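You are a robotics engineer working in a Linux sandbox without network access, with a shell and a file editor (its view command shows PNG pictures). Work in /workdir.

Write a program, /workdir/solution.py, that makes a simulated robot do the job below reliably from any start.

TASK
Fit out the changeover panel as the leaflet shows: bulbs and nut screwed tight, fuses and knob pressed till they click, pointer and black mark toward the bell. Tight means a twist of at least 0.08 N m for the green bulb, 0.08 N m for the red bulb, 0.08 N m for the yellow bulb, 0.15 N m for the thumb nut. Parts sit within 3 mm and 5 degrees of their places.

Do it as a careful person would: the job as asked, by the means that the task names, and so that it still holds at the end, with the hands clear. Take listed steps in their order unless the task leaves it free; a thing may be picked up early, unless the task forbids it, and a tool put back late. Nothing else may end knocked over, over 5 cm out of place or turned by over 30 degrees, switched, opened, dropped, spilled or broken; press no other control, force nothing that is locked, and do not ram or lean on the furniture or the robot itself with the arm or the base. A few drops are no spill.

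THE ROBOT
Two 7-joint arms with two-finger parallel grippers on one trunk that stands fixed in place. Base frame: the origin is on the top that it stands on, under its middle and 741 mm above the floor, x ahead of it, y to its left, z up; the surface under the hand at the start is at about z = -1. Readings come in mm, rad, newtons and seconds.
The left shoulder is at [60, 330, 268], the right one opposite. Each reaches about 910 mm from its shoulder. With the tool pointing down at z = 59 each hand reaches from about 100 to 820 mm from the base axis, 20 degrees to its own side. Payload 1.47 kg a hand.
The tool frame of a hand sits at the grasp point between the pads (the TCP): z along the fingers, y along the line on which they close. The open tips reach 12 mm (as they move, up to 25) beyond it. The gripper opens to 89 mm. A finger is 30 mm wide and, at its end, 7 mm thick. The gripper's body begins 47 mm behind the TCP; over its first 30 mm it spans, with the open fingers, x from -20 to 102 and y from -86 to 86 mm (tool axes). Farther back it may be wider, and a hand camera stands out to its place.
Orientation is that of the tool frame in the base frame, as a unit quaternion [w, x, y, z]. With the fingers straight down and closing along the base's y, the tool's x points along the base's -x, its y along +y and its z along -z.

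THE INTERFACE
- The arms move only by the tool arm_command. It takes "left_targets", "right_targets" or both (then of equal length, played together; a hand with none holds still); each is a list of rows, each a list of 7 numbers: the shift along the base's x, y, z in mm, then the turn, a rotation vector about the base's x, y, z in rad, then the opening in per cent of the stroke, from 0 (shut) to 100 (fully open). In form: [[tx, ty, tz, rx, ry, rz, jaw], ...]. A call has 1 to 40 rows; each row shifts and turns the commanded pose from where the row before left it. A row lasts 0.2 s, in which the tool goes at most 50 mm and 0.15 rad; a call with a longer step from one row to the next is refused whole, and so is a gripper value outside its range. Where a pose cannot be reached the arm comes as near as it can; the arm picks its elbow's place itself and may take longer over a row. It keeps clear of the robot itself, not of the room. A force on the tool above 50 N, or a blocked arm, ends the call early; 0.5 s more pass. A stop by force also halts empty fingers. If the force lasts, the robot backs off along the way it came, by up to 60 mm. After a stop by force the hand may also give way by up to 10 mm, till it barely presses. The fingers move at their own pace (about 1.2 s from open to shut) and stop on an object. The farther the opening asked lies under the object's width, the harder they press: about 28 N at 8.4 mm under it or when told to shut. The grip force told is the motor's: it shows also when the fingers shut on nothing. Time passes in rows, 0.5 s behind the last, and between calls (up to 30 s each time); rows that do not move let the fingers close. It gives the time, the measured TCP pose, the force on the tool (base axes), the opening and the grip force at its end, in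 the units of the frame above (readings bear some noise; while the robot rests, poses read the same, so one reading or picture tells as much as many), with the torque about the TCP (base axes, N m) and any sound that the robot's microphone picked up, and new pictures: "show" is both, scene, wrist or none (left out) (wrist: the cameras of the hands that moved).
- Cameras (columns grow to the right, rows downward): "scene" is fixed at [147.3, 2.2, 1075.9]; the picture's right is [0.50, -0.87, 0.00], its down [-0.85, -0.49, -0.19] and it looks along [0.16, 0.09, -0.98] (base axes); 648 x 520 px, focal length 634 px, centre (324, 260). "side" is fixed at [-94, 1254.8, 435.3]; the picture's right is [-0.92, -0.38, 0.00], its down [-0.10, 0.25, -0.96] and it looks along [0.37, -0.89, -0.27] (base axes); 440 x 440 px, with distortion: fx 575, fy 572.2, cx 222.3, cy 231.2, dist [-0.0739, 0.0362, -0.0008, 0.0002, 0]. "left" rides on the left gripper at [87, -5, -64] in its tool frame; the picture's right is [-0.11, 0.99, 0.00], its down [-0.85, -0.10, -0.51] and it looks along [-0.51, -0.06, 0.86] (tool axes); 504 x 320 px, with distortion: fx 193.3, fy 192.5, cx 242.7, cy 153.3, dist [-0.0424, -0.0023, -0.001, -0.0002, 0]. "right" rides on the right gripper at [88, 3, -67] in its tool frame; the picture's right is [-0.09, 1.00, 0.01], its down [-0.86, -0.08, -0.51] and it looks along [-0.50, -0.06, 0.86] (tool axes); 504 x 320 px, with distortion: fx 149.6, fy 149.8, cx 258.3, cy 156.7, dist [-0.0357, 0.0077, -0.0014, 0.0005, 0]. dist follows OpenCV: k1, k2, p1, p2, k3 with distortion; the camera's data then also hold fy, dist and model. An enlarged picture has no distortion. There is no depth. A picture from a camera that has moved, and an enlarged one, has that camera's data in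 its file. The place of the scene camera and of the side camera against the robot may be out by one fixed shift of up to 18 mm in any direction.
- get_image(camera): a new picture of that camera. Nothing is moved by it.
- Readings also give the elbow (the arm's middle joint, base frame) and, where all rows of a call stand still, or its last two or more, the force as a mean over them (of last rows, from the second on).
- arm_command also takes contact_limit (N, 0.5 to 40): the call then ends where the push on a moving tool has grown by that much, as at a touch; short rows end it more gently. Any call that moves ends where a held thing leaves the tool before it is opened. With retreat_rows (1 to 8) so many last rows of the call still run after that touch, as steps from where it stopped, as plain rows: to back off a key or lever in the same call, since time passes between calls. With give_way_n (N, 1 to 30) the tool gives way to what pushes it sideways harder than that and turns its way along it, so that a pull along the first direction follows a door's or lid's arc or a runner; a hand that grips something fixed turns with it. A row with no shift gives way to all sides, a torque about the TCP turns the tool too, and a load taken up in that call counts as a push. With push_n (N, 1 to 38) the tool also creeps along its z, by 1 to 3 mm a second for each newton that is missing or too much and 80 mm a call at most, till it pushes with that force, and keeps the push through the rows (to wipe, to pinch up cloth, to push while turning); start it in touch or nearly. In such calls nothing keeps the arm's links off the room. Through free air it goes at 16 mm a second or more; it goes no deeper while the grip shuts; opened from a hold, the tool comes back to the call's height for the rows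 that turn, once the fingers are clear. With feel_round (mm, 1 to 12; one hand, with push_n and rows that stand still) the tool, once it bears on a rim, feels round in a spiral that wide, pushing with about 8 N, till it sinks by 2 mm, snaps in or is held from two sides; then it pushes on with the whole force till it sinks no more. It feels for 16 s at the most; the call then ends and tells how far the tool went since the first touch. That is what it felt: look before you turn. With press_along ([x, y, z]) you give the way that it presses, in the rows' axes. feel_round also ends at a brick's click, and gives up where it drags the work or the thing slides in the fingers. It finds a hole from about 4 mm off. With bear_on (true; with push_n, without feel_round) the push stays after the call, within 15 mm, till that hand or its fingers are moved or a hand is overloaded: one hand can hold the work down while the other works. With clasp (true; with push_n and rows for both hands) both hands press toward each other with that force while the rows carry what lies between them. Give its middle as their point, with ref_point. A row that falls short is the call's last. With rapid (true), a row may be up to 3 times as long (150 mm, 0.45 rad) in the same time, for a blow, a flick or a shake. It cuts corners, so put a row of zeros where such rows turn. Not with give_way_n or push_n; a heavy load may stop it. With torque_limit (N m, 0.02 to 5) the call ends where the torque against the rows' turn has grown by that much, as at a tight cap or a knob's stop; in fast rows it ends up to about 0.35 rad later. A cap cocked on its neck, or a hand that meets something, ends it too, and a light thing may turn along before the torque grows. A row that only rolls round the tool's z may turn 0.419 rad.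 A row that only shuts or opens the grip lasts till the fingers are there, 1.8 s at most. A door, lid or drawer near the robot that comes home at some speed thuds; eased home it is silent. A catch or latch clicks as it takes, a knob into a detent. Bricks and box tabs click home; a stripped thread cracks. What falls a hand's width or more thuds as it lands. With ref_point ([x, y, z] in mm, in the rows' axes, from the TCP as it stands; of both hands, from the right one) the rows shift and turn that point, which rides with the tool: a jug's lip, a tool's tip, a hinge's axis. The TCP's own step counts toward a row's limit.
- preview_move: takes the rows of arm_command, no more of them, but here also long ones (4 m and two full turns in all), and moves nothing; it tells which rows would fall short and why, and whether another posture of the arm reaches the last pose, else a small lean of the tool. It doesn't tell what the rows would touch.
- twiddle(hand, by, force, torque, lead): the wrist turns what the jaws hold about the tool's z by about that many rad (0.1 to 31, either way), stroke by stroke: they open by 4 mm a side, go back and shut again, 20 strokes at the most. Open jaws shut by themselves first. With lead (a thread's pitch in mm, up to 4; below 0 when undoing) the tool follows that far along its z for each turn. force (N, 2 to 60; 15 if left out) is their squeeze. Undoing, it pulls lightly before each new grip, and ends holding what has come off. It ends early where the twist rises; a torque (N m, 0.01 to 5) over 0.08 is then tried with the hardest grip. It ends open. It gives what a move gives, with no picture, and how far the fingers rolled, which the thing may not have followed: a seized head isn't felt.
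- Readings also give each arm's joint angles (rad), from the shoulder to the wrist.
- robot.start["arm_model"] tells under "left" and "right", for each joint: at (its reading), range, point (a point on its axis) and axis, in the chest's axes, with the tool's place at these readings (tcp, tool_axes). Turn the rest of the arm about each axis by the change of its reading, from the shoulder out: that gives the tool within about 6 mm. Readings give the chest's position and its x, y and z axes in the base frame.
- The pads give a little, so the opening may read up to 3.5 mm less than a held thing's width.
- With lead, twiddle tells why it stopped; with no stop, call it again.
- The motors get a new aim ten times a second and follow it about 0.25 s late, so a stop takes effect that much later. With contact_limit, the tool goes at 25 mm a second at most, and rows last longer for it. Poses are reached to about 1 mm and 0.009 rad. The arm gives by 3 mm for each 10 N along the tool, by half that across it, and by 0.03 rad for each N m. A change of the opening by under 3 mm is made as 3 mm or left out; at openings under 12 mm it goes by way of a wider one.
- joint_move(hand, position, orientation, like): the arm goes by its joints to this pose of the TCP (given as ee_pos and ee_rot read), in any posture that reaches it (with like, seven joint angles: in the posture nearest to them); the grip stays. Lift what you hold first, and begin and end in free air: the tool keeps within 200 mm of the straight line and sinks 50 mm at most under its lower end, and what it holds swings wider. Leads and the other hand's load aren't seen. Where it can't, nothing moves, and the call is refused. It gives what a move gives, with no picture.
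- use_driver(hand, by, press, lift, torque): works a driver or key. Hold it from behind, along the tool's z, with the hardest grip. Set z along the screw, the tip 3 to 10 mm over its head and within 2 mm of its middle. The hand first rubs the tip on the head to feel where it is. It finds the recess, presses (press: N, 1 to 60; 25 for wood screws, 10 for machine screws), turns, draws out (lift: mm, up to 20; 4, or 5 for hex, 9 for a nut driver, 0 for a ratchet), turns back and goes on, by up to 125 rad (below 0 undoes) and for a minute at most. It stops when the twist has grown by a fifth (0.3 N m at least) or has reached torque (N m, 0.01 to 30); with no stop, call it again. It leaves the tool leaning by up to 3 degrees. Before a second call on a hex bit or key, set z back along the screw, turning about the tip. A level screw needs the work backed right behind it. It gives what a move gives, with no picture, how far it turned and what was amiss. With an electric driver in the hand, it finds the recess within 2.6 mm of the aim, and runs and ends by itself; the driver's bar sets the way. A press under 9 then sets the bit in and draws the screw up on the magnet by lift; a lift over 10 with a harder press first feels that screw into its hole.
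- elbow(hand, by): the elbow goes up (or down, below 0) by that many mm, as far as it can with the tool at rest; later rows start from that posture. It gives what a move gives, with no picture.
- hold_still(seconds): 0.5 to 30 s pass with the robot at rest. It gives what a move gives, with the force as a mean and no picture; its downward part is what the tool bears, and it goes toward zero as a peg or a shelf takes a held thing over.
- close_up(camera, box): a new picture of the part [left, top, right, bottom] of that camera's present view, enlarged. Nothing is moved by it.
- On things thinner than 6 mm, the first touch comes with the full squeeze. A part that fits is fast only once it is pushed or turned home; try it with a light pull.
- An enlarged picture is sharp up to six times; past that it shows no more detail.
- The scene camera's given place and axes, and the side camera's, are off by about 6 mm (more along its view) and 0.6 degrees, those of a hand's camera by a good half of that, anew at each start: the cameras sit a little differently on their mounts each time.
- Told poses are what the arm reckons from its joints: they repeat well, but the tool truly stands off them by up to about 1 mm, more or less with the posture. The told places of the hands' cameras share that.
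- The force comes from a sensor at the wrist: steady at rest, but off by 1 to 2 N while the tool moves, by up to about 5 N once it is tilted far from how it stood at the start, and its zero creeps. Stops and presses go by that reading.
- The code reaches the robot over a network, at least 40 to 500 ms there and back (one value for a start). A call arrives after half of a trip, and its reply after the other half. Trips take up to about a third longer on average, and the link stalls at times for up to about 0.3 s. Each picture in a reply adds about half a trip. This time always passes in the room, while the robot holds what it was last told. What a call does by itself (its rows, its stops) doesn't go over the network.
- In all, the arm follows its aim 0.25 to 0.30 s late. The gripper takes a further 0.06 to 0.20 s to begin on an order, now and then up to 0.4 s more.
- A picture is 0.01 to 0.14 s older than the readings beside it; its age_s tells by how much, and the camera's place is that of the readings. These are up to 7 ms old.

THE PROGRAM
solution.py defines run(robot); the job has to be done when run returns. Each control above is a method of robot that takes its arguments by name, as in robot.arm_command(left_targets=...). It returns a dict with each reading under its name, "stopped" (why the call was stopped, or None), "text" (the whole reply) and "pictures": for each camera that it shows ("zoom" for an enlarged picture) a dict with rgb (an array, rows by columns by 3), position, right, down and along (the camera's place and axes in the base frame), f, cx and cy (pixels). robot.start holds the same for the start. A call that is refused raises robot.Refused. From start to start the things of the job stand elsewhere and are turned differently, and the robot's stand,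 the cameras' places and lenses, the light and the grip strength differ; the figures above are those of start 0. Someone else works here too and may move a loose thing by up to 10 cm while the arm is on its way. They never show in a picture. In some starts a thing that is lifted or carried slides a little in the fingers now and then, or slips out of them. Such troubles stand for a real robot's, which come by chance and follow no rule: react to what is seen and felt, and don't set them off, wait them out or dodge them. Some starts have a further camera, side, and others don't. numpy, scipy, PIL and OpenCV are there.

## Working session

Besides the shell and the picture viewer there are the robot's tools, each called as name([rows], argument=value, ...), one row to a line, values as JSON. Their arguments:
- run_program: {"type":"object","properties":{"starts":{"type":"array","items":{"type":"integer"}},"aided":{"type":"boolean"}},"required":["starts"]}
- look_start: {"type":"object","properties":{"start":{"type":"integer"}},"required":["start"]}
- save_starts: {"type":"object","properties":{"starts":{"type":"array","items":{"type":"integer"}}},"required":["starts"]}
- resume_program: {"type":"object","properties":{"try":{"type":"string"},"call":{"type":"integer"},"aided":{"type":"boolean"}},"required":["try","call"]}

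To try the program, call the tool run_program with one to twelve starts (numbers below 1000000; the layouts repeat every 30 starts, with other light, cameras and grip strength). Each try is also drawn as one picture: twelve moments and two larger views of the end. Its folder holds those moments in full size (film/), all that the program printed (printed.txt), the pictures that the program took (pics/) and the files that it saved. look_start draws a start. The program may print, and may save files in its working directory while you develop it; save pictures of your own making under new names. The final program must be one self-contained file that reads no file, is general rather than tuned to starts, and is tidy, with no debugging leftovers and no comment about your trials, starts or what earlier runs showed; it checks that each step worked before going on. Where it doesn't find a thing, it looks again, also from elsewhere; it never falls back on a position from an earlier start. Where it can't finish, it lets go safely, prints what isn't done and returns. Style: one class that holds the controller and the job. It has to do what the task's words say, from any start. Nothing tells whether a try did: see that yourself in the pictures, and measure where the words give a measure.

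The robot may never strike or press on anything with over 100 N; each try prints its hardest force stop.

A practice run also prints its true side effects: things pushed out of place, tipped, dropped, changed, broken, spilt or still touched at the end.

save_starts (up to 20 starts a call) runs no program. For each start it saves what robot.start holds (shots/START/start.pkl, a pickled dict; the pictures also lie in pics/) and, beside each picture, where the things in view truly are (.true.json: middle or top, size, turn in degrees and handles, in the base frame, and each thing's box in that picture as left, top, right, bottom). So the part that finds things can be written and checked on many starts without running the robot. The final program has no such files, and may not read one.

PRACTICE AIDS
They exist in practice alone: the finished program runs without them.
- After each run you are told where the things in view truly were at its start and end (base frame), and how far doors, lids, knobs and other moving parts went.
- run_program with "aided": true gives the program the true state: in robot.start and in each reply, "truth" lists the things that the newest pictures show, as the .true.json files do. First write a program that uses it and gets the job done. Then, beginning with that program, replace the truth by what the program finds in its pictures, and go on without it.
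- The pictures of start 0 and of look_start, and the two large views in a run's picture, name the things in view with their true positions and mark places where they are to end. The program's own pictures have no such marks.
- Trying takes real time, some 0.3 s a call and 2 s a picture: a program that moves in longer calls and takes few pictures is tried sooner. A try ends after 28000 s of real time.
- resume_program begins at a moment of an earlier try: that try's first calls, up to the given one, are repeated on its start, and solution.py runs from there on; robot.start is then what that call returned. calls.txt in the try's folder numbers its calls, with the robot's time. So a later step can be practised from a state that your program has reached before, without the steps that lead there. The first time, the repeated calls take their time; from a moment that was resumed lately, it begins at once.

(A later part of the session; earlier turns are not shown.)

```bash
cd /workdir && cat src/g_plan.py src/h_work.py
```

```text
    # ------------------------------------------------------------ keeping track of things

    def missing(self):
        """Kind and colour of each thing whose whereabouts are unknown."""
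        wanted = [(place.kind, place.colour) for place in SEATS] + [("bulb block", None), ("grooved block", None)]
        for part in self.parts:
            wanted.remove((part.kind, part.colour))
        return wanted

    def loose(self, place):
        return [part for part in self.parts
                if (part.kind, part.colour) == (place.kind, place.colour) and part.seat is None]

    def forget(self, part):
        self.parts = [other for other in self.parts if other is not part]
        self.last_seen = part.pose[:3, 3]

    def take_note(self, things):
        """Adds those of the things that are missing and stand where nothing else does."""
        for thing in things:
            if ((thing.kind, thing.colour) in self.missing()
                    and gaps(self.obstacles(), middle_of(thing.kind, thing.pose)) > 4):
                LOG("found", thing.kind, thing.colour, thing.worth, middle_of(thing.kind, thing.pose))
                self.parts.append(thing)

    def take_stock(self, view, spots, radius):
        """Takes note of the missing things that the view shows around the spots."""
        found = [thing for kind in sorted({kind for kind, _ in self.missing()}) for spot in spots
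                 for thing in detect(kind, view, np.r_[spot[:2], self.table], radius, 4) if thing.worth > 1.1]
        self.take_note(sorted(found, key=lambda thing: -thing.worth))

    def find_clutter(self, view):
        for kind in ("tea glass", "tin"):
            found = [thing for y in (-600, -400, 400, 600) for x in (580, 780)
                     for thing in detect(kind, view, np.array([x, y, self.table]), 110, 1)]
            best = max(found, key=lambda thing: thing.worth, default=None)
            LOG(kind, best and (best.worth, best.pose[:3, 3]))
            if best and best.worth > 0.8:
                self.fixtures[kind] = best.pose

    def in_sight(self, view, points):
        """Which points the view takes in, with no arm and nothing tall before them."""
        eye = view.pose[:3, 3]
        local = apply(inverse(view.pose), points)
        clear = in_picture(view, project(view, local), 20) & ~behind(view.screens, np.zeros(3), local, -3.0)
        rays = points[:, None] + np.linspace(0.02, 0.75, 30)[:, None] * (eye - points)[:, None]
        clear &= gaps(self.tall(), rays).min(1) > 15
        for hand in HANDS:
            centres, radii, _ = self.arm_balls(hand, self.joints(hand), STROKE)
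            for centre, radius in zip(centres[0], radii):
                if norm(centre - eye) > 200:
                    clear &= norm(rays - centre).min(1) > radius + 25
        return clear

    def survey(self, view=None):
        """Finds the panel and the loose things anew with the scene camera; hidden ones are kept in mind."""
        if view is None:
            self.park()
            view = self.overview("scene")
            panel = self.find_panel(view)
            if panel is not None and norm(step_to(panel, self.fixtures["panel"]) * [1, 1, 0, 0, 0, 150]) > 3:
                self.fixtures["panel"] = shift(*panel[:2, 3], self.table) @ turn(Z, heading(panel[:, 0]))
        before = [part for part in self.parts if part.seat is None]
        self.parts = [part for part in self.parts if part.seat is not None]
        self.take_stock(view, list(itertools.product((130, 480), (-540, -180, 180, 540))), 190)
        self.take_note(part for part in before if not self.in_sight(view, part.pose[None, :3, 3]))
        spots = np.array([(x, y, self.table + 10) for x in range(-40, 621, 30) for y in range(-630, 631, 30)])
        self.unsearched = spots[gaps(self.tall(), spots) > 15]
        self.in_shadow = ~self.in_sight(view, self.unsearched)
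        DRAW("survey", view, *[(part.kind, part.pose) for part in self.parts])

    def search_on(self):
        """Looks with a hand's camera at the likeliest stretch of the table that is still unsearched."""
        spots = self.unsearched
        if not len(spots):
            raise RuntimeError("the part is nowhere to be seen")
        odds = (0.05 + self.in_shadow) * np.exp(-norm((spots[:, :2] - [300, 0]) / [260, 500]) ** 4)
        if self.last_seen is not None:
            odds += np.exp(-(norm(spots[:, :2] - self.last_seen[:2]) / 120) ** 2)
        spot = spots[np.argmax(np.exp(-(norm(spots[:, None] - spots) / 100) ** 2) @ odds)]
        choices = [(cost + 0.3 * pose[2, 0], hand, posture) for hand in HANDS for distance in (250, 320)
                   for pose, posture, cost in zip(*self.viewpoints(hand, spot, distance, (-30, -10, 10, 30)))]
        cost, hand, posture = min(choices, key=lambda choice: choice[0])
        done = norm(spots - spot) < (45 if cost < np.inf else 100)
        LOG("search", spot, hand, cost, self.missing())
        if cost < np.inf:
            self.travel(hand, posture)
            self.set_jaws(hand, STROKE)
            view = self.look(hand, spot, 130)
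            self.take_stock(view, [spot], 150)
            DRAW("search", view, *[(part.kind, part.pose) for part in self.parts])
            done |= self.in_sight(view, spots) & (np.abs(spots - spot).max(1) < 140)
        self.unsearched, self.in_shadow = spots[~done], self.in_shadow[~done]

    # ------------------------------------------------------------ planning a carry

    def tip_room(self, poses, opening, obstacles):
        """How far the fingers' ends stay from the obstacles at each pose."""
        balls = hand_balls(opening)
        balls = balls[balls[:, 3] < 7]
        return (gaps(obstacles, carried(poses, balls), 15) - balls[:, 3]).min(1)

    def body_cost(self, poses, opening, obstacles):
        """Grows as the hand behind its fingertips comes near to things, on its way down to each pose."""
        balls = hand_balls(opening)
        balls = balls[balls[:, 3] > 7]
        centres = np.concatenate([carried(raised(poses, lift), balls) for lift in (0, HOVER / 2, HOVER)], 1)
        room = (np.minimum(gaps(obstacles, centres), centres[..., 2] - self.table) - np.tile(balls[:, 3], 3)).min(1)
        return np.where(room > 2, np.exp(-np.abs(room) / 8), np.inf)

    def holds(self, kind, start, goal, obstacles):
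        """For each attitude of the hand that suits both poses of a part, the best pinch."""
        found = []
        stride = 5 if degrees_between(start[2, :3], goal[2, :3]) > 30 else 15
        for way in GRIPS[kind]:
            corners = box(30, way.width + 14, *[tip_reach(way.width)] * 2)
            for tilt, frame in itertools.product(range(-180, 180, stride), way.frames):
                attitude = turn(Y, tilt) @ DOWN
                ends = np.array([start, goal]) @ frame
                leans = np.degrees(np.arccos(np.clip(-(ends @ attitude)[:, 2, 2], -1, 1)))
                if leans.max() > 66 or np.abs(ends[:, 2, 1]).max() > 0.4:
                    continue
                poses, costs = pinches(way, attitude)
                clear = np.all([carried(end @ poses, corners)[..., 2].min(1) > self.table + 1.5 for end in ends], 0)
                if not clear.any():
                    continue
                poses, costs = poses[clear], costs[clear]
                choices = []
                for gap in (9, 5, 2.5):
                    opening = min(way.width + 2 * gap, STROKE)
                    room = np.min([self.tip_room(ends[0] @ poses, opening, obstacles),
                                   self.tip_room(ends[0] @ poses, way.width, obstacles),
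                                   self.tip_room(ends[1] @ poses, way.width + 4, obstacles)], 0)
                    total = costs + np.where(room > 1, 2 * np.exp(-room / 2), np.inf) + 2 * np.exp(-gap / 2)
                    choices.append((total.min(), opening, total.argmin()))
                    if room[costs.argmin()] > 5:
                        break
                cost, opening, best = min(choices)
                if cost < np.inf:
                    cost += np.square(leans / 80).sum() + 3 * np.abs(ends[:, 2, 1]).sum()
                    found.append(SimpleNamespace(pose=frame @ poses[best], width=way.width, opening=opening, cost=cost))
        return found

    def reach_costs(self, hand, holds, poses, obstacles):
        """What it costs to have each hold (rows) on a part at each of its poses (columns)."""
        tools = np.array([poses @ hold.pose for hold in holds])
        costs = np.array([self.body_cost(row, hold.opening, obstacles) for hold, row in zip(holds, tools)])
        free = costs < np.inf
        if free.any():
            costs[free] += self.postures(hand, tools[free], STROKE, HOVER)[1]
        return costs

    def carries(self, part, starts, goals):
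        """For each goal pose, the best hand and hold that take the part there from one of the starts."""
        obstacles = self.obstacles([part])
        holds = self.holds(part.kind, starts[0], goals[0], obstacles)
        best = [SimpleNamespace(cost=np.inf)] * len(goals)
        for hand in HANDS if holds else ():
            taking = self.reach_costs(hand, holds, starts, obstacles).min(1) + [hold.cost for hold in holds]
            order = [k for k in np.argsort(taking)[:max(10, 60 // len(goals))] if taking[k] < np.inf]
            if order:
                costs = taking[order, None] + self.reach_costs(hand, [holds[k] for k in order], goals, obstacles)
                best = [min(known, SimpleNamespace(cost=column.min(), hand=hand, hold=holds[order[column.argmin()]],
                                                   goal=goal), key=cost_of)
                        for known, column, goal in zip(best, costs.T, goals)]
        return best

    def free_spots(self, part):
        """Roomy spots of the table that are easy to reach, well apart and the nearer to the part the better."""
        spots = np.array([(x, y, self.table) for x in range(150, 561, 20) for y in range(-560, 561, 20)])
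        room = gaps(self.obstacles([part]), spots + 5 * Z, 90)
        reach = np.min([np.abs(norm((spots - arm.shoulder)[:, :2]) - 420) for arm in self.arms.values()], 0)
        merit = np.where(room > 55, room - 0.15 * reach - 0.1 * norm(spots - part.pose[:3, 3]), -np.inf)
        chosen = []
        while len(chosen) < 6 and merit.max() > -np.inf:
            chosen.append(spots[merit.argmax()])
            merit[norm(spots - chosen[-1]) < 130] = -np.inf
        return chosen

    def plan(self, place):
        """The part for a place and its next carry: right there, or first to a handier pose on the table."""
        goals = self.fixtures["panel"] @ place.poses
        direct = [(part, min(self.carries(part, part.pose[None], goals), key=cost_of)) for part in self.loose(place)]
        part, best = min(direct, key=lambda choice: choice[1].cost)
        best.is_last = True
        for other, _ in direct if best.cost > (3.5 if place.kind == "fuse" else 2.5) else ():
            stops = np.array([shift(*spot) @ pose for spot in self.free_spots(other)
                              for pose in stances(place.kind)[::3]])
            for first, second in zip(self.carries(other, other.pose[None], stops),
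                                     self.carries(other, goals[::1 + len(goals) // 20], stops)):
                cost = 0.5 * first.cost + second.cost + 0.7 + norm((first.goal - other.pose)[:3, 3]) / 600 if first.cost < np.inf else np.inf
                if cost < best.cost:
                    part, best = other, SimpleNamespace(**{**vars(first), "cost": cost}, is_last=False)
        if best.cost == np.inf:
            raise RuntimeError("no hand can take it where it lies")
        return part, best

    # ------------------------------------------------------------ carrying

    def view_of(self, hand, kind, pose):
        return self.look(hand, apply(pose, SHAPES[kind].points))

    def refit(self, part, views):
        """Refines the pose of a loose part; raises where it no longer lies there."""
        pose, match = fit_pose(SHAPES[part.kind], part.pose, views, [3, 3, 0.3, 0.005, 0.005, 0.05], FINE)
        LOG("refit", part.kind, match, step_to(part.pose, pose) * [1, 1, 1, 57, 57, 57])
        DRAW("refit", views[-1], (part.kind, pose))
        if match < 0.55:
            self.forget(part)
            raise RuntimeError("it no longer lies where it did")
        part.pose = pose

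    def pick(self, part, hand, hold):
        self.hover(hand, part.pose @ hold.pose)
        self.set_jaws(hand, hold.opening)
        views = [self.view_of(hand, part.kind, part.pose)]
        self.refit(part, views)
        self.glide(hand, raised(part.pose @ hold.pose, 40))
        if not self.glide(hand, part.pose @ hold.pose, contact_limit=5):
            raise RuntimeError("the fingers met something on their way down")
        self.refit(part, [*views, self.view_of(hand, part.kind, part.pose)])
        self.trim(hand, part.pose @ hold.pose, tip_reach(hold.width) * Z)
        self.set_jaws(hand, hold.width - 9)
        LOG("gripped", self.width(hand), hold.width, self.state[hand + "_finger_force"], self.force(hand))
        if not -3.5 < self.width(hand) - hold.width < 1.5:
            raise RuntimeError("the fingers did not shut on it squarely")
        # The pads centre the part and square it up, so only its play along them is left.
        play = step_to(np.eye(4), inverse(part.pose @ hold.pose) @ self.tool(hand)) * [1, 0, 1, 0, 1, 0]
        part.in_hand = inverse(hold.pose @ nudged(np.eye(4), play))
        part.taken_at, part.width = self.tool(hand), self.width(hand)
        self.held[hand] = part
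        self.glide(hand, raised(self.tool(hand), HOVER))
        self.check_hold(hand)

    def is_holding(self, hand):
        """Whether a part is still between the fingers; one that has left them is forgotten."""
        part = self.held[hand]
        if part is not None and self.width(hand) < part.width - 5:
            part.pose, self.held[hand] = self.tool(hand), None
            self.forget(part)
        return self.held[hand] is not None

    def check_hold(self, hand):
        """Looks how the part sits in the fingers now."""
        if not self.is_holding(hand):
            raise RuntimeError("it slipped out of the fingers")
        part, tool = self.held[hand], self.tool(hand)
        model, believed = SHAPES[part.kind], tool @ part.in_hand
        view = self.view_of(hand, part.kind, believed)
        pose, match = fit_pose(model, believed, [view], [0.4, 0.3, 0.3, 0.004, 0.01, 0.004], (1.5, 1, 0.7, 0.5), tool)
        LOG("hold", part.kind, match, step_to(part.in_hand, inverse(tool) @ pose) * [1, 1, 1, 57, 57, 57], self.width(hand))
        if match < 0.65:
            starts = [tool @ shift(x, 0, z) @ turn(Y, tilt) @ part.in_hand
                      for x in (-4, 0, 4) for z in (-4, 0, 4) for tilt in (-10, 0, 10)]
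            pose, match = max((fit_pose(model, start, [view], [3, 0.3, 3, 0.01, 0.15, 0.01], FINE, tool) for start in starts),
                              key=lambda fit: fit[1] - 0.02 * norm(step_to(believed, fit[0]) * [1, 1, 1, 30, 30, 30]))
            LOG("SLID", part.kind, match, step_to(part.in_hand, inverse(tool) @ pose) * [1, 1, 1, 57, 57, 57], self.width(hand))
        DRAW("hold", view, (part.kind, pose))
        if match < 0.5:
            raise RuntimeError("it has slid too far in the fingers")
        part.in_hand = inverse(tool) @ pose

    def let_go(self, hand):
        """Opens the fingers a little and lifts the hand clear."""
        if self.is_holding(hand):
            part, self.held[hand] = self.held[hand], None
            part.pose = self.tool(hand) @ part.in_hand
        self.set_jaws(hand, self.width(hand) + 9)
        self.glide(hand, raised(self.tool(hand), HOVER))

    def set_down(self, hand, tool):
        """Lowers the held part till it rests, with the tool at about the given pose, and lets it go."""
        self.glide(hand, raised(tool, 30), contact_limit=5)
        self.glide(hand, raised(tool, -8), 5, contact_limit=3)
        self.let_go(hand)

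    # ------------------------------------------------------------ fitting

    def sight_panel(self, hand, place):
        """Refines the panel's pose from a look around one of its places."""
        spot = (self.fixtures["panel"] @ place.poses[0])[:3, 3]
        view = self.look(hand, spot, 80)
        things = [(part.kind, self.tool(hand) @ part.in_hand if part is self.held[hand] else part.pose)
                  for part in self.parts]
        view.screens += [hull_planes(apply(inverse(view.pose) @ pose, solid))
                         for kind, pose in things for solid in SHAPES[kind].solids]
        pose, match = fit_pose(SHAPES["panel"], self.fixtures["panel"], [view], [3, 3, 0.5, 0.002, 0.002, 0.02],
                               (6, *FINE))
        LOG("panel", match, apply(pose @ inverse(self.fixtures["panel"]), spot) - spot, step_to(self.fixtures["panel"], pose)[3:] * 57)
        DRAW("panel", view, ("panel", pose))
        if match < 0.55:
            raise RuntimeError("the panel no longer lies where it did")
        spot = (pose @ place.poses[0])[:3, 3]
        self.fixtures["panel"] = (shift(*spot[:2], self.table) @ turn(Z, heading(pose[:, 0]))
                                  @ shift(*-place.poses[0][:2, 3], 0))

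    def insert(self, hand, place, rough_goal):
        """Lowers the held part into its place till it rests there, and lets it go."""
        part = self.held[hand]
        self.glide(hand, raised(rough_goal @ inverse(part.in_hand), place.rim + 14))
        for feel in (0, 3, 5):
            self.check_hold(hand)
            self.sight_panel(hand, place)
            goal = min(self.fixtures["panel"] @ place.poses, key=lambda pose: norm(step_to(pose, rough_goal)[3:]))
            above = raised(goal @ inverse(part.in_hand), place.rim + 3)
            self.glide(hand, above)
            self.trim(hand, above, part.in_hand[:3, 3])
            for options in [{}, {"feel_round": feel}][:1 + bool(feel)]:
                self.rows(hand, np.zeros((6 + int(place.rim / 2), 6)), push_n=5, press_along=[0, 0, -1], **options)
                height = (self.tool(hand) @ part.in_hand - goal)[2, 3]
                LOG("sunk", place.name, step_to(np.eye(4), inverse(goal) @ self.tool(hand) @ part.in_hand) * [1, 1, 1, 57, 57, 57])
                if self.is_holding(hand) and height < place.rest + min(4, (place.rim - place.rest) / 2):
                    self.let_go(hand)
                    return
            self.glide(hand, raised(self.tool(hand), place.rim + 8 - height), 10)
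        raise RuntimeError("it does not go into its place")

    def come_over(self, place, height):
        """Brings a hand over a place, upright; gives it and its pose with the TCP height above the place."""
        poses = np.array([self.fixtures["panel"] @ place.poses[0] @ shift(0, 0, height) @ turn(Z, yaw) @ DOWN
                          for yaw in (ANY_WAY if place.lead else range(0, 360, 90))])
        crowding = self.body_cost(poses, STROKE / 2, self.obstacles())
        choices = []
        for hand in HANDS:
            postures, costs = self.postures(hand, poses, STROKE, HOVER)
            costs += crowding + 0.15 * norm(postures - self.joints(hand)) + 0.5 * bool(place.lead) * np.abs(postures[:, 6])
            choices.append(SimpleNamespace(cost=costs.min(), hand=hand, pose=poses[costs.argmin()]))
        best = min(choices, key=cost_of)
        self.hover(best.hand, best.pose)
        self.set_jaws(best.hand, 60)
        on_panel = inverse(self.fixtures["panel"]) @ best.pose
        self.sight_panel(best.hand, place)
        return best.hand, self.fixtures["panel"] @ on_panel

    def inspect(self, hand, part, place, height):
        """Looks whether the part sits squarely in its place, height mm above home; raises if not."""
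        goal = min(self.fixtures["panel"] @ place.poses, key=lambda pose: norm(step_to(pose, part.pose)[3:]))
        goal = raised(goal, height)
        view = self.view_of(hand, part.kind, goal)
        view.screens += [hull_planes(apply(inverse(view.pose) @ self.fixtures["panel"], solid))
                         for solid in SHAPES["panel"].solids]
        part.pose, match = fit_pose(SHAPES[part.kind], goal, [view], [0.7, 0.7, 1.5, 0.02, 0.02, 0.1], FINE, goal)
        error = step_to(np.eye(4), inverse(goal) @ part.pose) * [1, 1, 1, 1, 1, len(place.poses) < 3]
        LOG("inspect", place.name, match, error * [1, 1, 1, 57, 57, 57])
        DRAW("inspect", view, (part.kind, part.pose))
        if match < 0.4 or norm(error[:3]) > 2.5 + height / 2 or norm(error[3:]) > np.radians(3.5 + height):
            raise RuntimeError("it does not sit squarely in its place")

    def press(self, part, place):
        """Presses a part that rests in its place with shut fingers till it clicks."""
        top = SHAPES[part.kind].points[:, 2].max()
        hand, home = self.come_over(place, top + tip_reach(0))
        self.inspect(hand, part, place, place.rest)
        self.set_jaws(hand, 0)
        self.glide(hand, raised(home, place.rim + 5))
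        self.glide(hand, raised(home, -2), 4, contact_limit=3)
        LOG("touch", (self.tool(hand) - home)[2, 3])
        has_clicked = False
        for force in (12, 22, 30, 38, 38):
            self.rows(hand, np.zeros((7, 6)), push_n=force)
            LOG("pressed", (self.tool(hand) - home)[2, 3])
            if self.heard("snap|click"):
                has_clicked = True
                break
        is_down = (self.tool(hand) - home)[2, 3] < (1.5 if has_clicked else 0.6)
        self.glide(hand, raised(home, 10), 3)
        has_popped = self.heard("pop")
        self.glide(hand, raised(home, HOVER))
        if has_popped or not is_down:
            raise RuntimeError("it did not click home")
        return hand

    def screw(self, part, place):
        """Takes a part that rests in its place from above and turns it till it is tight."""
        way = GRIPS[part.kind][0]
        hand, home = self.come_over(place, way.face[:, 2].min() + tip_reach(way.width))
        self.inspect(hand, part, place, place.rest)
        self.set_jaws(hand, way.width + 14)
        self.glide(hand, raised(home, 45))
        if not self.glide(hand, raised(home, place.rest), contact_limit=5):
            raise RuntimeError("the fingers met something on their way down")
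        self.trim(hand, raised(home, place.rest), 15 * Z)
        is_tight = False
        for _ in range(4):
            self.state = self.robot.twiddle(hand=hand, by=31, torque=place.torque, lead=place.lead)
            is_tight = "rose to the torque" in (self.state["stopped"] or "")
            if self.state["stopped"]:
                break
        LOG("screwed", (self.tool(hand) - home)[2, 3])
        self.glide(hand, raised(self.tool(hand), HOVER))
        if not is_tight:
            raise RuntimeError("it did not come tight")
        return hand

    # ------------------------------------------------------------ the job

    def attempt(self, place):
        """Finds the part for a place, carries it there and fastens it."""
        while not self.loose(place):
            self.search_on()
        for _ in range(4):
            part, carry = self.plan(place)
            hand = carry.hand
            LOG("PLAN", place.name, hand, carry.is_last, carry.cost, carry.hold.width, carry.hold.opening, degrees_between((part.pose @ carry.hold.pose)[:3, 2], -Z), part.pose[:3, 3], carry.goal[:3, 3])
            self.pick(part, hand, carry.hold)
            self.hover(hand, carry.goal @ carry.hold.pose)
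            if carry.is_last:
                break
            self.check_hold(hand)
            self.set_down(hand, carry.goal @ inverse(part.in_hand))
            part.pose = carry.goal
        else:
            raise RuntimeError("it does not come to lie handily")
        self.insert(hand, place, carry.goal)
        if place.clicks:
            hand = self.press(part, place)
            self.set_jaws(hand, 60)
        elif place.lead:
            hand = self.screw(part, place)
        self.inspect(hand, part, place, 0.0)
        part.seat = place

    def recover(self):
        """Puts back what a hand still holds, and lifts the hands off the work."""
        for hand in HANDS:
            if self.is_holding(hand):
                self.glide(hand, raised(self.tool(hand), 40))
                self.hover(hand, self.held[hand].taken_at)
                self.set_down(hand, self.held[hand].taken_at)
            elif self.hand_room(self.tool(hand)[None], self.width(hand), self.obstacles()) < 30:
                self.let_go(hand)

    def fit(self, place):
        for _ in range(6):
            try:
                SAVE(self)
                return self.attempt(place)
            except (RuntimeError, self.robot.Refused) as setback:
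                print(f"{place.name}: {setback}")
                LOG("SETBACK", place.name, setback)
                self.recover()
                self.survey()
        raise RuntimeError("too many setbacks")

    def prepare(self):
        self.park()
        view = self.overview("scene")
        self.fixtures["panel"] = self.find_panel(view)
        self.find_leaflet(view)
        self.calibrate(view)
        self.find_leaflet(view)
        self.find_clutter(view)
        self.survey(view)

    def work(self):
        self.prepare()
        for place in SEATS:
            self.fit(place)
        self.park()


def run(robot):
    Fitter(robot).work()
```

```bash
cd /workdir && for f in dev/dbg.py dev/main.py dev/lib.py dev/plan.py dev/sl.sh dev/mont.py dev/e7.py dev/e6.py dev/xlib.py; do echo "### $f"; cat $f; done; ls; ls runs* | tail -30
```

```text
### dev/dbg.py

import pickle,time,traceback
from PIL import Image
np.set_printoptions(precision=2,suppress=True,linewidth=220)
_LOG=open('log.txt','w'); _F=[None]
def LOG(*a):
    t=_F[0].state['time'] if _F[0] else 0
    print(f'[{t:.0f} c{_N[0]}]',*[f'{x:.2f}' if isinstance(x,(float,np.floating)) else x for x in a],file=_LOG,flush=True)
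_N=[0]; KEEP=True
def extra(r): return [re.sub(r': the force on the tool changed by as much as was asked; the commanded pose now lies on the row.s line, as far along as the tool got','',l) for l in r['text'].split('\n') if not l.startswith(('left_','right_','chest','time')) and 'joints allow' not in l]
class Spy:
    def __init__(s,r): s._r=r; s.start=r.start; s.Refused=r.Refused
    def __getattr__(s,n):
        fn=getattr(s._r,n)
        def call(**k):
            _N[0]+=1
            try: r=fn(**k)
            except s.Refused as e: LOG('REFUSED',n,str(e)[:300]); raise
            if n not in('close_up','get_image','preview_move'):
                h=k.get('hand') or ('left' if 'left_targets' in k else 'right')
                o={a:b for a,b in k.items() if a not in('hand','left_targets','right_targets','position','orientation','like','press_along')}
                if extra(r) or o: LOG('   >',n,h,o,r[h+'_ee_pos'],'F',r[h+'_force'],'T',r[h+'_ft_torque'],'w',r[h+'_grip_width'],r[h+'_finger_force'],extra(r))
            return r
        return call
def tpose(t):
    k={'porcelain fuse':'fuse','switch cover':'cover','bell gong':'gong','pointer knob':'knob','thumb nut':'nut','changeover panel':'panel'}.get(t['name'],'bulb' if t['name'].endswith('bulb') else t['name'])
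    return k,np.array(t['centre'])
def DRAW(name,view,*things):
    im=cv2.resize(view.rgb.astype(np.uint8),None,fx=1.5,fy=1.5,interpolation=cv2.INTER_CUBIC)
    for kind,pose in things:
        for p in outline(SHAPES[kind],inverse(view.pose)@pose,view,5).pixels: cv2.circle(im,tuple(int(round(16*(1.5*a+.25))) for a in p),10,(255,0,255),-1,cv2.LINE_AA,4)
    Image.fromarray(im).save(f'v{_N[0]:04d}_{name}.jpg',quality=85)
    if KEEP: pickle.dump((view.rgb.astype(np.uint8),view.pose,view.f,view.centre,view.screens,things),open(f'w{_N[0]:04d}_{name}.pkl','wb'))
def SAVE(f):
    pickle.dump({k:v for k,v in vars(f).items() if k not in('robot','state','prepare','fit')},open(f'st{_N[0]}.pkl','wb')); LOG('SAVED',_N[0])
def LOAD(robot,fn):
    f=Fitter.__new__(Fitter); vars(f).update(pickle.load(open(fn,'rb'))); f.robot=Spy(robot); f.state=robot.start; _F[0]=f; _N[0]=int(re.findall(r'st(\d+)\.pkl',fn)[0]); return f
### dev/main.py
def run(robot):
    t0=time.time(); c0=time.process_time()
    try:
        if robot.start['time']>1:
            f=LOAD(robot,open('/workdir/dev/resume.txt').read().strip())
            for p in f.parts:
                if p.seat: p.seat=[s for s in SEATS if np.allclose(s.poses[0],p.seat.poses[0])][0]
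            f.prepare=lambda:None; fit=f.fit; f.fit=lambda pl:any(p.seat is pl for p in f.parts) or fit(pl)
            sv=SAVE
        else: f=Fitter(Spy(robot)); _F[0]=f
        f.work()
    except Exception: LOG(traceback.format_exc()); print('CRASH',traceback.format_exc()[-300:])
    LOG('END real',time.time()-t0,'cpu',time.process_time()-c0)
### dev/lib.py
import glob,pickle,json,time,sys
from PIL import Image
_src=''.join(open(_f).read() for _f in sorted(glob.glob('/workdir/src/*.py'))); open('/tmp/all.py','w').write(_src); exec(compile(_src,'/tmp/all.py','exec'))
np.set_printoptions(precision=2,suppress=True,linewidth=200)
def shot(s): return pickle.load(open(f'/workdir/shots/{s}/start.pkl','rb'))
def truth(s):
    T={}
    for f in glob.glob(f'/workdir/shots/{s}/pics/*.true.json'):
        for t in json.load(open(f))['things']: T[(t['name'],tuple(t['centre']))]=t
    return list(T.values())
def dots(im,px,col=(255,0,255),k=1,r=12):
    for p in px: cv2.circle(im,tuple(int(round(16*(k*a+(k-1)/2))) for a in p),r,col,-1,cv2.LINE_AA,4)
    return im
def montage(ims,cols,out):
    ims=list(ims)
    while len(ims)%cols: ims.append(np.zeros_like(ims[0]))
    Image.fromarray(np.vstack([np.hstack(ims[i:i+cols]) for i in range(0,len(ims),cols)])).save(out)
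def LOG(*a): print(*a)
KN={'porcelain fuse':'fuse','switch cover':'cover','bell gong':'gong','pointer knob':'knob','thumb nut':'nut','green bulb':'bulb','red bulb':'bulb','yellow bulb':'bulb','bulb block':'bulb block','grooved block':'grooved block'}
def world(s):
    "an offline Fitter that knows the truth of start s"
    f=Fitter(SimpleNamespace(start=shot(s))); T=truth(s)
    tp=[t for t in T if 'panel' in t['name']][0]; f.table=tz=tp['foot_top_z'][0]
    f.fixtures['panel']=shift(*tp['centre'][:2],tz)@turn(Z,tp['yaw'])
    for t in T:
        at=shift(*t['centre'][:2],tz); k=KN.get(t['name'])
        if 'leaf' in t['name']: f.fixtures['leaflet']=at@turn(Z,t['yaw'])@shift(0,-20,0)
        if 'glass' in t['name']: f.fixtures['tea glass']=at
        if k:
            p=at@lying(k,turn(Y,-t['tilt']),[t['yaw']+180])[0] if k in('fuse','bulb') else at@turn(Z,t['yaw'])
            f.parts.append(SimpleNamespace(kind=k,colour=t['name'].split()[0] if k=='bulb' else None,pose=p,seat=None))
    return f
def wview(fn):
    rgb,pose,f,c,sc,th=pickle.load(open(fn,'rb')); v=make_view(dict(rgb=rgb,f=f,cx=c[0]+.5,cy=c[1]+.5),pose); v.screens=sc; return v,th
def drawn(v,*things,k=1.5):
    im=cv2.resize(v.rgb.astype(np.uint8),None,fx=k,fy=k,interpolation=cv2.INTER_CUBIC)
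    for kind,pose in things: dots(im,outline(SHAPES[kind] if isinstance(kind,str) else kind,inverse(v.pose)@pose,v,5).pixels,k=k,r=10)
    return im
def DRAW(*a): pass
### dev/plan.py
exec(open('dev/lib.py').read())
for s in map(int,sys.argv[1:]):
    f=world(s); t0=time.time(); out=[]
    for pl in SEATS:
        for k in range(4):
            try: part,p=f.plan(pl)
            except RuntimeError: part=f.loose(pl)[0]; out.append(f"{pl.kind[0]}:NONE{part.pose[:2,3].round()}"); break
            T=part.pose@p.hold.pose
            if not p.is_last or p.cost>3.4: out.append(f"{pl.kind[0]}:{p.hand[0]} {p.cost:.1f} w{p.hold.width:.0f}/{p.hold.opening:.0f} a{degrees_between(T[:3,2],-Z):.0f}{'u' if T[2,0]>0.01 else 'd'}"+('' if p.is_last else f' {part.pose[:2,3].round()}>{p.goal[:2,3].round()}'.replace('.','')))
            part.pose=p.goal
            if p.is_last: break
        part.seat=pl; part.pose=f.fixtures['panel']@pl.poses[0]
    print(s,f'{time.time()-t0:.0f}s',' | '.join(out),flush=True)
### dev/sl.sh
#!/bin/bash
# short log
cat /workdir/runs/$1*/log.txt | sed -E "s/ +> arm_command (left|right) (\{[^}]*\}) \[[^]]*\] F (\[[^]]*\]) T \[[^]]*\] w ([0-9.]+) [0-9.]+/ > \2 F\3 w\4/; s/  +/ /g" | grep -v "contact_limit.*\[\]$" 
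### dev/mont.py
import sys,glob,cv2,numpy as np
from PIL import Image
run=glob.glob(f'/workdir/runs/{sys.argv[1]}*')[0]; cols=int(sys.argv[2]); ims=[]
W=1512//cols
for n in sys.argv[3:]:
    for fn in sorted(glob.glob(f'{run}/v{int(n):04d}_*') if n.isdigit() else glob.glob(f'{run}/{n}')):
        im=np.array(Image.open(fn).convert('RGB')); k=min(W/im.shape[1],(W*320//504)/im.shape[0]); im=cv2.resize(im,None,fx=k,fy=k,interpolation=cv2.INTER_AREA)
        c=np.zeros((W*320//504+1,W+1,3),np.uint8); c[:im.shape[0],:im.shape[1]]=im
        cv2.putText(c,fn.split('/')[-1],(4,16),0,0.5,(255,255,0),1); ims.append(c)
while len(ims)%cols: ims.append(np.zeros_like(ims[0]))
Image.fromarray(np.vstack([np.hstack(ims[i:i+cols]) for i in range(0,len(ims),cols)])).save('/tmp/a.png')
### dev/e7.py
def run(robot):
    f=LOAD(robot,'/workdir/runs/015_start3/st29.pkl'); h='left'; arm=f.arms[h]; P=f.fixtures['panel']
    pose=P@shift(60,10,110)@turn(Z,90)@DOWN; f.hover(h,pose); f.glide(h,pose)
    def rep(tag): LOG(tag,step_to(pose,f.tool(h))*[1,1,1,1e3,1e3,1e3],(f.joints(h)-q0)*1e3)
    q0=f.joints(h); rep('start')
    for k in range(3): f.rows(h,np.zeros((2,6))); rep('still')
    for ax in (0,1):
        for d in [0.3]*5+[-0.3]*5: f.rows(h,[np.eye(6)[ax]*d,np.zeros(6)]); rep(f'{ax} {d}')
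    rng=np.random.default_rng(1); 
    for k in range(45):
        while True:
            p=shift(rng.uniform(100,500),rng.uniform(-200,600),rng.uniform(200,260))@turn(Z,rng.uniform(0,360))@turn(Y,rng.uniform(-35,62))@DOWN
            q,c=f.postures(h,p[None],STROKE)
            if c[0]<1.5 and len(f.route(h,q[0]))==1: break
        q=q[0]; a=f.joints(h); path=np.linspace(a,q,40); T=tool_poses(arm,path)[:,:3,3]; u=T[-1]-T[0]
        s=np.clip((T-T[0])@u/(u@u),0,1); dev=norm(T-T[0]-s[:,None]*u).max(); sink=min(T[0,2],T[-1,2])-T[:,2].min(); t=f.state['time']
        try:
            f.state=robot.joint_move(hand=h,position=p[:3,3].tolist(),orientation=np.roll(Rotation.from_matrix(p[:3,:3]).as_quat(),1).tolist(),like=q.tolist()); res=f"dt {f.state['time']-t:.1f} off {np.abs(f.joints(h)-q).max():.2f}"
        except robot.Refused as e: res='REFUSED'
        LOG(f'dq {np.abs(q-a).max():.2f} j{np.abs(q-a).argmax()} len {norm(np.diff(T,axis=0)).sum():.0f} dev {dev:.0f} sink {sink:.0f} room {f.arm_room(h,path,STROKE).min():.0f}',res)
### dev/e6.py
ENTRY={'fuse':12,'cover':26,'knob':13,'gong':14,'nut':10,'bulb':15}
def present(f,pl):
    goals=f.fixtures['panel']@pl.poses
    opts=[(f.plan(p,goals),p) for p in f.parts if (p.kind,p.colour)==(pl.kind,pl.colour) and not p.seat]
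    plan,part=min([o for o in opts if o[0]],key=lambda o:o[0].cost); h=plan.hand
    LOG('PLAN',pl.name,h,plan.cost,plan.width,degrees_between((part.pose@plan.hold)[:3,2],-Z))
    f.pick(part,plan)
    f.hover(h,goals[plan.goal]@plan.hold)
    f.glide(h,raised(goals[plan.goal]@inverse(part.in_hand),ENTRY[pl.kind]+8))
    f.check_hold(h); goal=f.sight_panel(h,goals[0][:3,3])@pl.poses[plan.goal]
    above=raised(goal@inverse(part.in_hand),ENTRY[pl.kind]+3)
    f.glide(h,above); f.trim(h,above,part.in_hand[:3,3])
    return h,part,plan,goal
def where(f,h,part,goal,tag): LOG(tag,step_to(np.eye(4),inverse(goal)@f.tool(h)@part.in_hand)*[1,1,1,57,57,57],f.force(h))
def finish(f,pl):
        h,part,plan,goal=f.cur
        f.glide(h,raised(f.tool(h),-ENTRY[pl.kind]-6),3,contact_limit=4); where(f,h,part,goal,'touch')
        f.check_hold(h); where(f,h,part,goal,'seen')
        if pl.kind in('fuse','knob'):
            f.rows(h,np.zeros((15,6)),push_n=36,press_along=[0,0,-1]); where(f,h,part,goal,'pressed')
            f.check_hold(h); where(f,h,part,goal,'seen')
        if pl.kind=='nut':
            SAVE(f)
            f.state=f.robot.twiddle(hand=h,by=31,torque=0.22,lead=2); where(f,h,part,goal,'twiddled')
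        part.pose=f.tool(h)@part.in_hand; part.seat=pl
        f.set_jaws(h,plan.width+10); f.held[h]=None
        f.glide(h,raised(f.tool(h),60)); f.refit(h,part); LOG('final',step_to(np.eye(4),inverse(goal)@part.pose)*[1,1,1,57,57,57])
def run(robot):
    t=robot.start['time']; fn={92:'007_start0/st47',129:'007_start0/st73',235:'008_start0/st153',275:'008_start0/st181',310:'008_start0/st206',406:'008_start0/st232',201:'007_start0/st128'}[round(t)]
    f=LOAD(robot,f'/workdir/runs/{fn}.pkl'); h,part,plan,goal=f.cur; above=f.tool(h); e=ENTRY[part.kind]
    for d in ((0,0),(1,0),(-1,0),(0,1),(0,-1),(2,0),(0,2),(-2.5,-2.5)):
        g=shift(*(goal[:3,:2]@d))@above; f.glide(h,g); f.trim(h,g,part.in_hand[:3,3]); where(f,h,part,goal,f'==== {d}')
        f.glide(h,raised(f.tool(h),-e-6),3,contact_limit=4); where(f,h,part,goal,'touch')
        f.rows(h,np.zeros((4,6)),push_n=9,press_along=[0,0,-1],feel_round=4); where(f,h,part,goal,'felt')
        f.glide(h,raised(f.tool(h),above[2,3]-f.tool(h)[2,3]+5),10)
        keep=part.in_hand; f.check_hold(h); part.in_hand=keep
### dev/xlib.py
import numpy as np, pickle, time, cv2
from scipy.spatial.transform import Rotation as Ro
np.set_printoptions(precision=2,suppress=True,linewidth=200)
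def rv(v): return Ro.from_rotvec(v).as_matrix()
def Rz(d): return rv([0,0,np.radians(d)])
def Ry(d): return rv([0,np.radians(d),0])
def Rx(d): return rv([np.radians(d),0,0])
DOWN=np.diag([-1.,1,-1])
class X:
    def __init__(s,robot):
        s.r=robot; s.s=robot.start; s.jaw={h:min(100,s.s[h+'_grip_width']/.888) for h in('left','right')}; s.n=0; s.log=[]
        s.cam={}
        for h in('left','right'):
            p=s.s['pictures'].get(h) or robot.get_image(camera=h)['pictures'][h]
            P,R=s.pose(h)
            s.cam[h]=(R.T@(p['position']-P),R.T@np.array([p['right'],p['down'],p['along']]).T,p)
    def pose(s,h): return np.array(s.s[h+'_ee_pos']),Ro.from_quat(s.s[h+'_ee_rot'],scalar_first=True).as_matrix()
    def upd(s,r):
        if 'left_ee_pos' in r: s.s=r
        s.log.append({k:v for k,v in r.items() if k!='pictures'}); return r
    def rep(s,h,t=''):
        r=s.s
        extra=[l for l in r['text'].split('\n') if not l.startswith(('left_','right_','chest','time'))]
        print(t,'t',r['time'],r[h+'_ee_pos'],'F',r[h+'_force'],'T',r[h+'_ft_torque'],'w',r[h+'_grip_width'],r[h+'_finger_force'],'q',r[h+'_joint angles'],extra)
    def cmd(s,h,rows,**k): return s.upd(s.r.arm_command(**{h+'_targets':[[float(x) for x in r] for r in rows]},**k))
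    def go(s,h,p,R=None,step=40,hold=0,**k):
        P0,R0=s.pose(h); R=R0 if R is None else R
        d=np.array(p)-P0; w=Ro.from_matrix(R@R0.T).as_rotvec()
        n=int(max(1,np.ceil(np.linalg.norm(d)/step),np.ceil(np.linalg.norm(w)/.13)))
        return s.cmd(h,[[*(d/n),*(w/n),s.jaw[h]]]*n+[[0]*6+[s.jaw[h]]]*hold,**k)
    def grip(s,h,mm):
        s.jaw[h]=min(100,mm/.888); return s.cmd(h,[[0]*6+[s.jaw[h]]]*2)
    def zoom(s,h,pt,half,tag=None):
        P,R=s.pose(h); cp,cR,p=s.cam[h]
        c=(R@cR).T@(np.array(pt)-P-R@cp); u=p['f']*c[0]/c[2]+p['cx']; v=p['f']*c[1]/c[2]+p['cy']; r=p['f']*half/c[2]
        b=[int(max(0,u-r*1.575)),int(max(0,v-r)),int(min(504,u+r*1.575)),int(min(320,v+r))]
        z=s.r.close_up(camera=h,box=b)['pictures']['zoom']
        z=dict(z); z['tool']=(P,R); z['hand']=h
        if tag: pickle.dump(z,open(f'{tag}.pkl','wb'))
        return z
    def view(s,h,pt,dist,yaw,tilt):
        cp,cR,_=s.cam[h]; R=Rz(yaw)@Ry(tilt)@DOWN
        return s.go(h,np.array(pt)-R@cR[:,2]*dist-R@cp,R,hold=2)
    def T(s,name,i=0): return [t for t in s.r.start['truth'] if name in t['name']][i]
__pycache__
build.sh
dev
pics
runs
shots
solution.py
src
start0
survey.py
002_start0
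003_start0
004_start0
005_start13
005_start16
005_start6
006_start0
007_start0
008_start0
009_start0
010_start0
011_start0
012_start0
013_start0
014_start0
015_start0
015_start1
015_start3
015_start7
016_start3
```

View /workdir/start0/pics/000_scene.png

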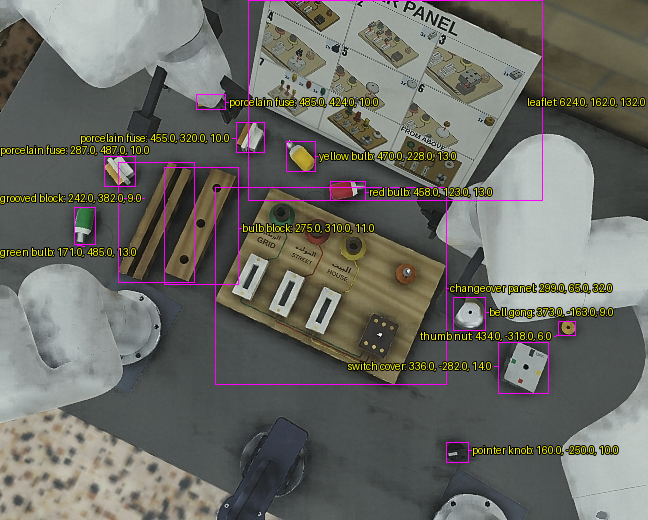

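```bash
cd /workdir && dev/sl.sh 015_start0 | cut -c1-220 | head -130
```

```text
[6 c11] leaflet 0.53 0.65 [597.69 167.8 1. ] -87.90
[15 c13] calib left 0.89 [297.68 63.09 -3.37] 0.13
[18 c15] calib left 0.90 [299.95 63.51 -3.71] 0.13
[20 c17] calib left 0.90 [299.59 65.49 -3.52] 0.33
[27 c19] calib left 0.90 [296.59 64.8 -2.69] 0.22
[34 c22] calib right 0.91 [295.07 65.69 1.88] 0.12
[37 c24] calib right 0.90 [299.44 67.89 1.6 ] 0.12
[40 c26] calib right 0.90 [301.85 63.03 1.51] 0.14
[46 c28] calib right 0.89 [299.85 63.17 3.05] 0.33
[46 c28] calibrated [[-1.2 1.55 -4.77 0. 0. 9. ]
 [ 0.41 -3.26 -1.19 -7.55 -5.23 -0.7 ]
 [-3.95 1.3 3.03 2.9 5.32 -9.58]
 [ 0.04 0.25 -0.07 1.28 0.59 0.01]
 [ 0.05 0.16 0.04 1.04 0.83 -0.2 ]
 [-0.18 0.07 -0.01 1.77 1.06 1. ]
 [-0.07 0.31 0.03 0.42 -0.22 -1.28]
 [ 0.07 -0.35 -0.16 0.03 -0.12 -0.4 ]
 [ 0.13 -0.1 0.1 1.03 -0.8 0.19]
 [ 0. -0.25 0.16 0.93 0.42 0.78]
 [-0.03 -0.09 -0.08 -0.02 -0.15 -0.47]] [0.89 0.9 0.9 0.9 0.91 0.9 0.9 0.89]
[46 c28] leaflet 0.50 0.64 [604.18 161.99 -0.72] -87.29
[46 c28] tea glass (np.float32(1.6170635), array([567.29, 606.85, -1.82]))
[46 c28] tin (np.float32(0.6033628), array([521.11, 559.56, -1.69]))
[46 c28] found bulb yellow 1.70 [468.48 227.52 12.41]
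[46 c28] found bulb block None 1.68 [274.08 309.25 10.17]
[46 c28] found gong None 1.67 [ 373.59 -162.47 8.16]
[46 c28] found nut None 1.59 [ 435.74 -317.79 5.28]
[46 c28] found fuse None 1.59 [284.75 486.8 9.23]
[46 c28] found bulb red 1.55 [456.94 123.86 12.43]
[46 c28] found fuse None 1.51 [482.71 424.9 9.3 ]
[46 c28] found fuse None 1.45 [453.5 320.38 9.28]
[46 c28] found cover None 1.43 [ 338.19 -281.7 13.17]
[46 c28] found grooved block None 1.31 [239.91 381.39 7.57]
[46 c28] found bulb green 1.17 [169.98 484.45 12.39]
[46 c28] SAVED 28
[46 c28] PLAN fuse left True 2.25 40 58 29.52 [468.78 413.35 9.14] [237.08 184.24 28.28]
[79 c32] refit fuse 0.85 [ 1.71 -0.62 -0.01 0.03 0.44 0.03]
[83 c35] refit fuse 0.86 [-0.24 -0.56 -0.27 -0.35 0.35 0.27]
[88 c39] gripped 40.00 40 23.10 [-0.2 -0.4 0.5]
[90 c41] hold fuse 0.87 [-0.46 -0.23 -0.02 -0.05 -0.23 0.11] 40.00
[96 c45] hold fuse 0.93 [ 0.1 -0.06 0.03 0.05 0.26 -0.06] 40.00
[96 c46] panel 0.91 [ 0.62 1.37 -0.16] [ 0.04 -0.05 -0.1 ]
[100 c51] > {'push_n': 5} F[0.3, 0.3, 4.7] w40.00 []
[103 c51] sunk fuse [ 0.28 -0.18 9.46 -0.08 -0.1 -0.27]
[105 c53] hold fuse 0.94 [ 0.07 0.01 -0.05 0. 0.04 -0.02] 40.00
[105 c54] panel 0.92 [-0.21 -0.34 0.09] [ 0.05 -0.07 0.03]
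[106 c56] > {'push_n': 5} F[0.1, 0.6, 4.3] w40.00 []
[109 c56] sunk fuse [-0.24 0.02 9.5 -0.02 0.08 0.26]
[109 c57] > {'push_n': 5, 'feel_round': 3} F[0.6, -0.2, 0.8] w40.00 ['the left tool went since the first touch: [0.4, 0.2, -1.7]', 'stopped in row 12 (left hand): it sank and bears again, or is held from two sides; the c
[117 c57] sunk fuse [ 0.03 -0.19 7.76 -0.69 -0.07 0.74]
[118 c59] hold fuse 0.93 [ 0.1 -0.04 -0.06 -0.01 0.05 -0. ] 40.00
[118 c60] panel 0.93 [-0.37 0.25 0.29] [ 0.08 -0.03 0.03]
[123 c65] > {'push_n': 5} F[0.7, 0.2, 3.5] w40.00 []
[126 c65] sunk fuse [ 0.13 0.14 9.21 -0.11 0.39 0.2 ]
[126 c66] > {'push_n': 5, 'feel_round': 5} F[-1.2, 0.5, 8.3] w40.00 ['the left tool went since the first touch: [-1.6, -0.2, -1.4]']
[142 c66] sunk fuse [-0.25 0.25 8.01 1.35 0.93 -1.66]
[144 c67] SETBACK fuse it does not go into its place
[152 c72] > {'contact_limit': 3} F[-0.2, -1.4, 0.5] w40.00 ['stopped in row 8 (left hand)']
[160 c84] found bulb yellow 1.70 [468.48 227.52 12.41]
[160 c84] found bulb block None 1.67 [274.08 309.25 10.16]
[160 c84] found gong None 1.67 [ 373.58 -162.47 8.16]
[160 c84] found fuse None 1.59 [284.74 486.8 9.23]
[160 c84] found nut None 1.59 [ 435.75 -317.79 5.28]
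[160 c84] found bulb red 1.55 [456.94 123.86 12.43]
[160 c84] found fuse None 1.48 [481.82 424.2 9.29]
[160 c84] found fuse None 1.45 [453.47 320.37 9.28]
[160 c84] found cover None 1.43 [ 338.19 -281.71 13.17]
[160 c84] found grooved block None 1.30 [239.89 381.38 7.57]
[160 c84] found bulb green 1.13 [169.97 484.46 12.39]
[160 c84] SAVED 84
[160 c84] PLAN fuse left True 2.26 40 58 30.03 [467.88 412.65 9.3 ] [237.12 185.52 28.28]
[186 c87] refit fuse 0.86 [ 1.76 -0.45 -0.25 0.04 0.04 -0.22]
[190 c90] refit fuse 0.82 [-0.02 -0.33 -0.11 -0.19 0.14 0.14]
[195 c94] gripped 40.00 40 22.00 [-0.3 0. 0.7]
[196 c96] hold fuse 0.86 [-0.46 -0.21 0.04 0.06 -0.21 -0.01] 40.00
[196 c97] > joint_move left {} [464.9, 324.0, 140.0] F [0.4, -2.1, 0.1] T [0.22, 0.04, -0.16] w 31.20 0.10 ['stopped (left hand): the held thing left the tool; the commanded pose is now the measured one']
[198 c97] SETBACK fuse the left arm was stopped: stopped (left hand): the held thing left the tool; the commanded pose is now the measured one
[204 c109] found bulb yellow 1.71 [468.49 227.53 12.42]
[204 c109] found bulb block None 1.68 [274.09 309.25 10.15]
[204 c109] found gong None 1.67 [ 373.58 -162.47 8.16]
[204 c109] found fuse None 1.59 [284.74 486.8 9.23]
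[204 c109] found nut None 1.59 [ 435.75 -317.79 5.28]
[204 c109] found bulb red 1.55 [456.94 123.86 12.43]
[204 c109] found fuse None 1.52 [370.42 390.36 9.28]
[204 c109] found fuse None 1.47 [460.78 308.04 9.26]
[204 c109] found cover None 1.43 [ 338.19 -281.7 13.17]
[204 c109] found grooved block None 1.28 [239.13 381.4 7.54]
[204 c109] found bulb green 1.14 [170.01 484.48 12.4 ]
[204 c109] SAVED 109
[204 c109] PLAN fuse left True 2.45 40 58 30.60 [267.79 493.15 9.42] [237.12 185.52 28.28]
[231 c112] refit fuse 0.85 [ 2.52 0.7 -0.42 -0.27 -0.41 0.01]
[235 c115] refit fuse 0.83 [ 0.24 -0.18 0.18 -0.07 -0.15 0.03]
[240 c119] gripped 40.00 40 23.20 [ 0.6 -0.4 -0.2]
[242 c121] hold fuse 0.89 [-0.68 -0.24 0.56 0.08 -0.31 -0.06] 40.00
[248 c124] hold fuse 0.92 [ 0.12 -0.05 -0.11 0.03 0.03 -0.02] 40.00
[248 c125] panel 0.92 [ 0.42 -0.15 -0.3 ] [ 0.02 -0.07 -0.09]
[252 c130] > {'push_n': 5} F[0.4, 0.2, 4.4] w40.00 []
[255 c130] sunk fuse [-0.17 0.18 9.69 0.23 0.16 -0.12]
[256 c132] hold fuse 0.93 [ 0.06 -0.02 -0.05 0.02 0.02 -0. ] 40.00
[256 c133] panel 0.93 [-0.14 0.2 0.04] [ 0.06 -0.06 0.04]
[258 c135] > {'push_n': 5} F[0.5, 0.1, 3.1] w40.00 []
[261 c135] sunk fuse [-0.11 0.28 8.36 -0.18 0.15 -0.19]
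[261 c136] > {'push_n': 5, 'feel_round': 3} F[0.7, 0.0, 0.4] w40.00 ['the left tool went since the first touch: [0.4, 0.2, -2.6]', 'stopped in row 12 (left hand): it sank and bears again, or is held from two sides; the c
[270 c136] sunk fuse [ 0.17 0.02 5.66 -0.63 -0.15 0.34]
[285 c142] panel 0.94 [ 0.6 -1.15 0.02] [0.01 0.03 0.03]
[285 c143] inspect fuse 0.81 [ 1.06 -0.04 1.93 -0.85 -0.04 0.35]
[289 c146] > {'contact_limit': 3} F[0.0, 0.3, 0.4] w0.00 ['stopped in row 5 (right hand)']
[290 c146] touch 6.55
[290 c147] > {'push_n': 12} F[-2.3, -2.9, 12.6] w0.00 []
[292 c147] pressed 6.25
[292 c148] > {'push_n': 22} F[-4.3, -6.8, 22.6] w0.00 []
[294 c148] pressed 5.55
[294 c149] > {'push_n': 30} F[-4.8, -9.3, 30.9] w0.00 ['heard: snap']
[296 c149] pressed 0.75
[301 c153] inspect fuse 0.76 [-0.04 -0. 0.03 -0.08 0.33 0.07]
[301 c153] SAVED 153
[301 c153] PLAN fuse left False 3.70 52 70 1.93 [470.82 323.09 8.69] [450. 301.9 9.28]
[318 c157] refit fuse 0.81 [ 1.94 -0.69 -0.04 0.52 -0.41 -0.64]
[322 c160] refit fuse 0.85 [-0.05 0.12 0.42 0.73 -0.61 -0.06]
[327 c164] gripped 51.90 52 22.30 [ 0.7 -0.3 0.3]
[328 c166] hold fuse 0.93 [-0.55 -0.23 0.3 -0.41 0.24 0.08] 51.90
[332 c168] hold fuse 0.87 [ 0.3 -0.22 0.83 0.16 2.22 -0.27] 51.90
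[335 c170] > {'contact_limit': 3} F[-0.2, -0.3, 0.5] w51.90 ['stopped in row 8 (left hand)']
[340 c172] PLAN fuse left True 2.56 40 58 35.00 [450. 301.9 9.28] [244.25 117.71 28.28]
[345 c175] refit fuse 0.90 [-0.42 -0.15 0.03 0. 0.08 0.27]
[349 c178] refit fuse 0.90 [-0.13 -0.42 -0.19 -0.27 0.2 -0.24]
[354 c182] gripped 40.00 40 22.50 [-0.1 -0.7 -0.4]
[355 c184] hold fuse 0.93 [-0.53 -0.19 0.36 0.14 -0.05 -0.12] 40.00
[361 c188] hold fuse 0.94 [ 0.01 -0.03 0.04 0.04 0.06 -0.05] 40.00
[361 c189] panel 0.89 [-1.04 0.58 0.06] [ 0.06 -0.15 -0.06]
```

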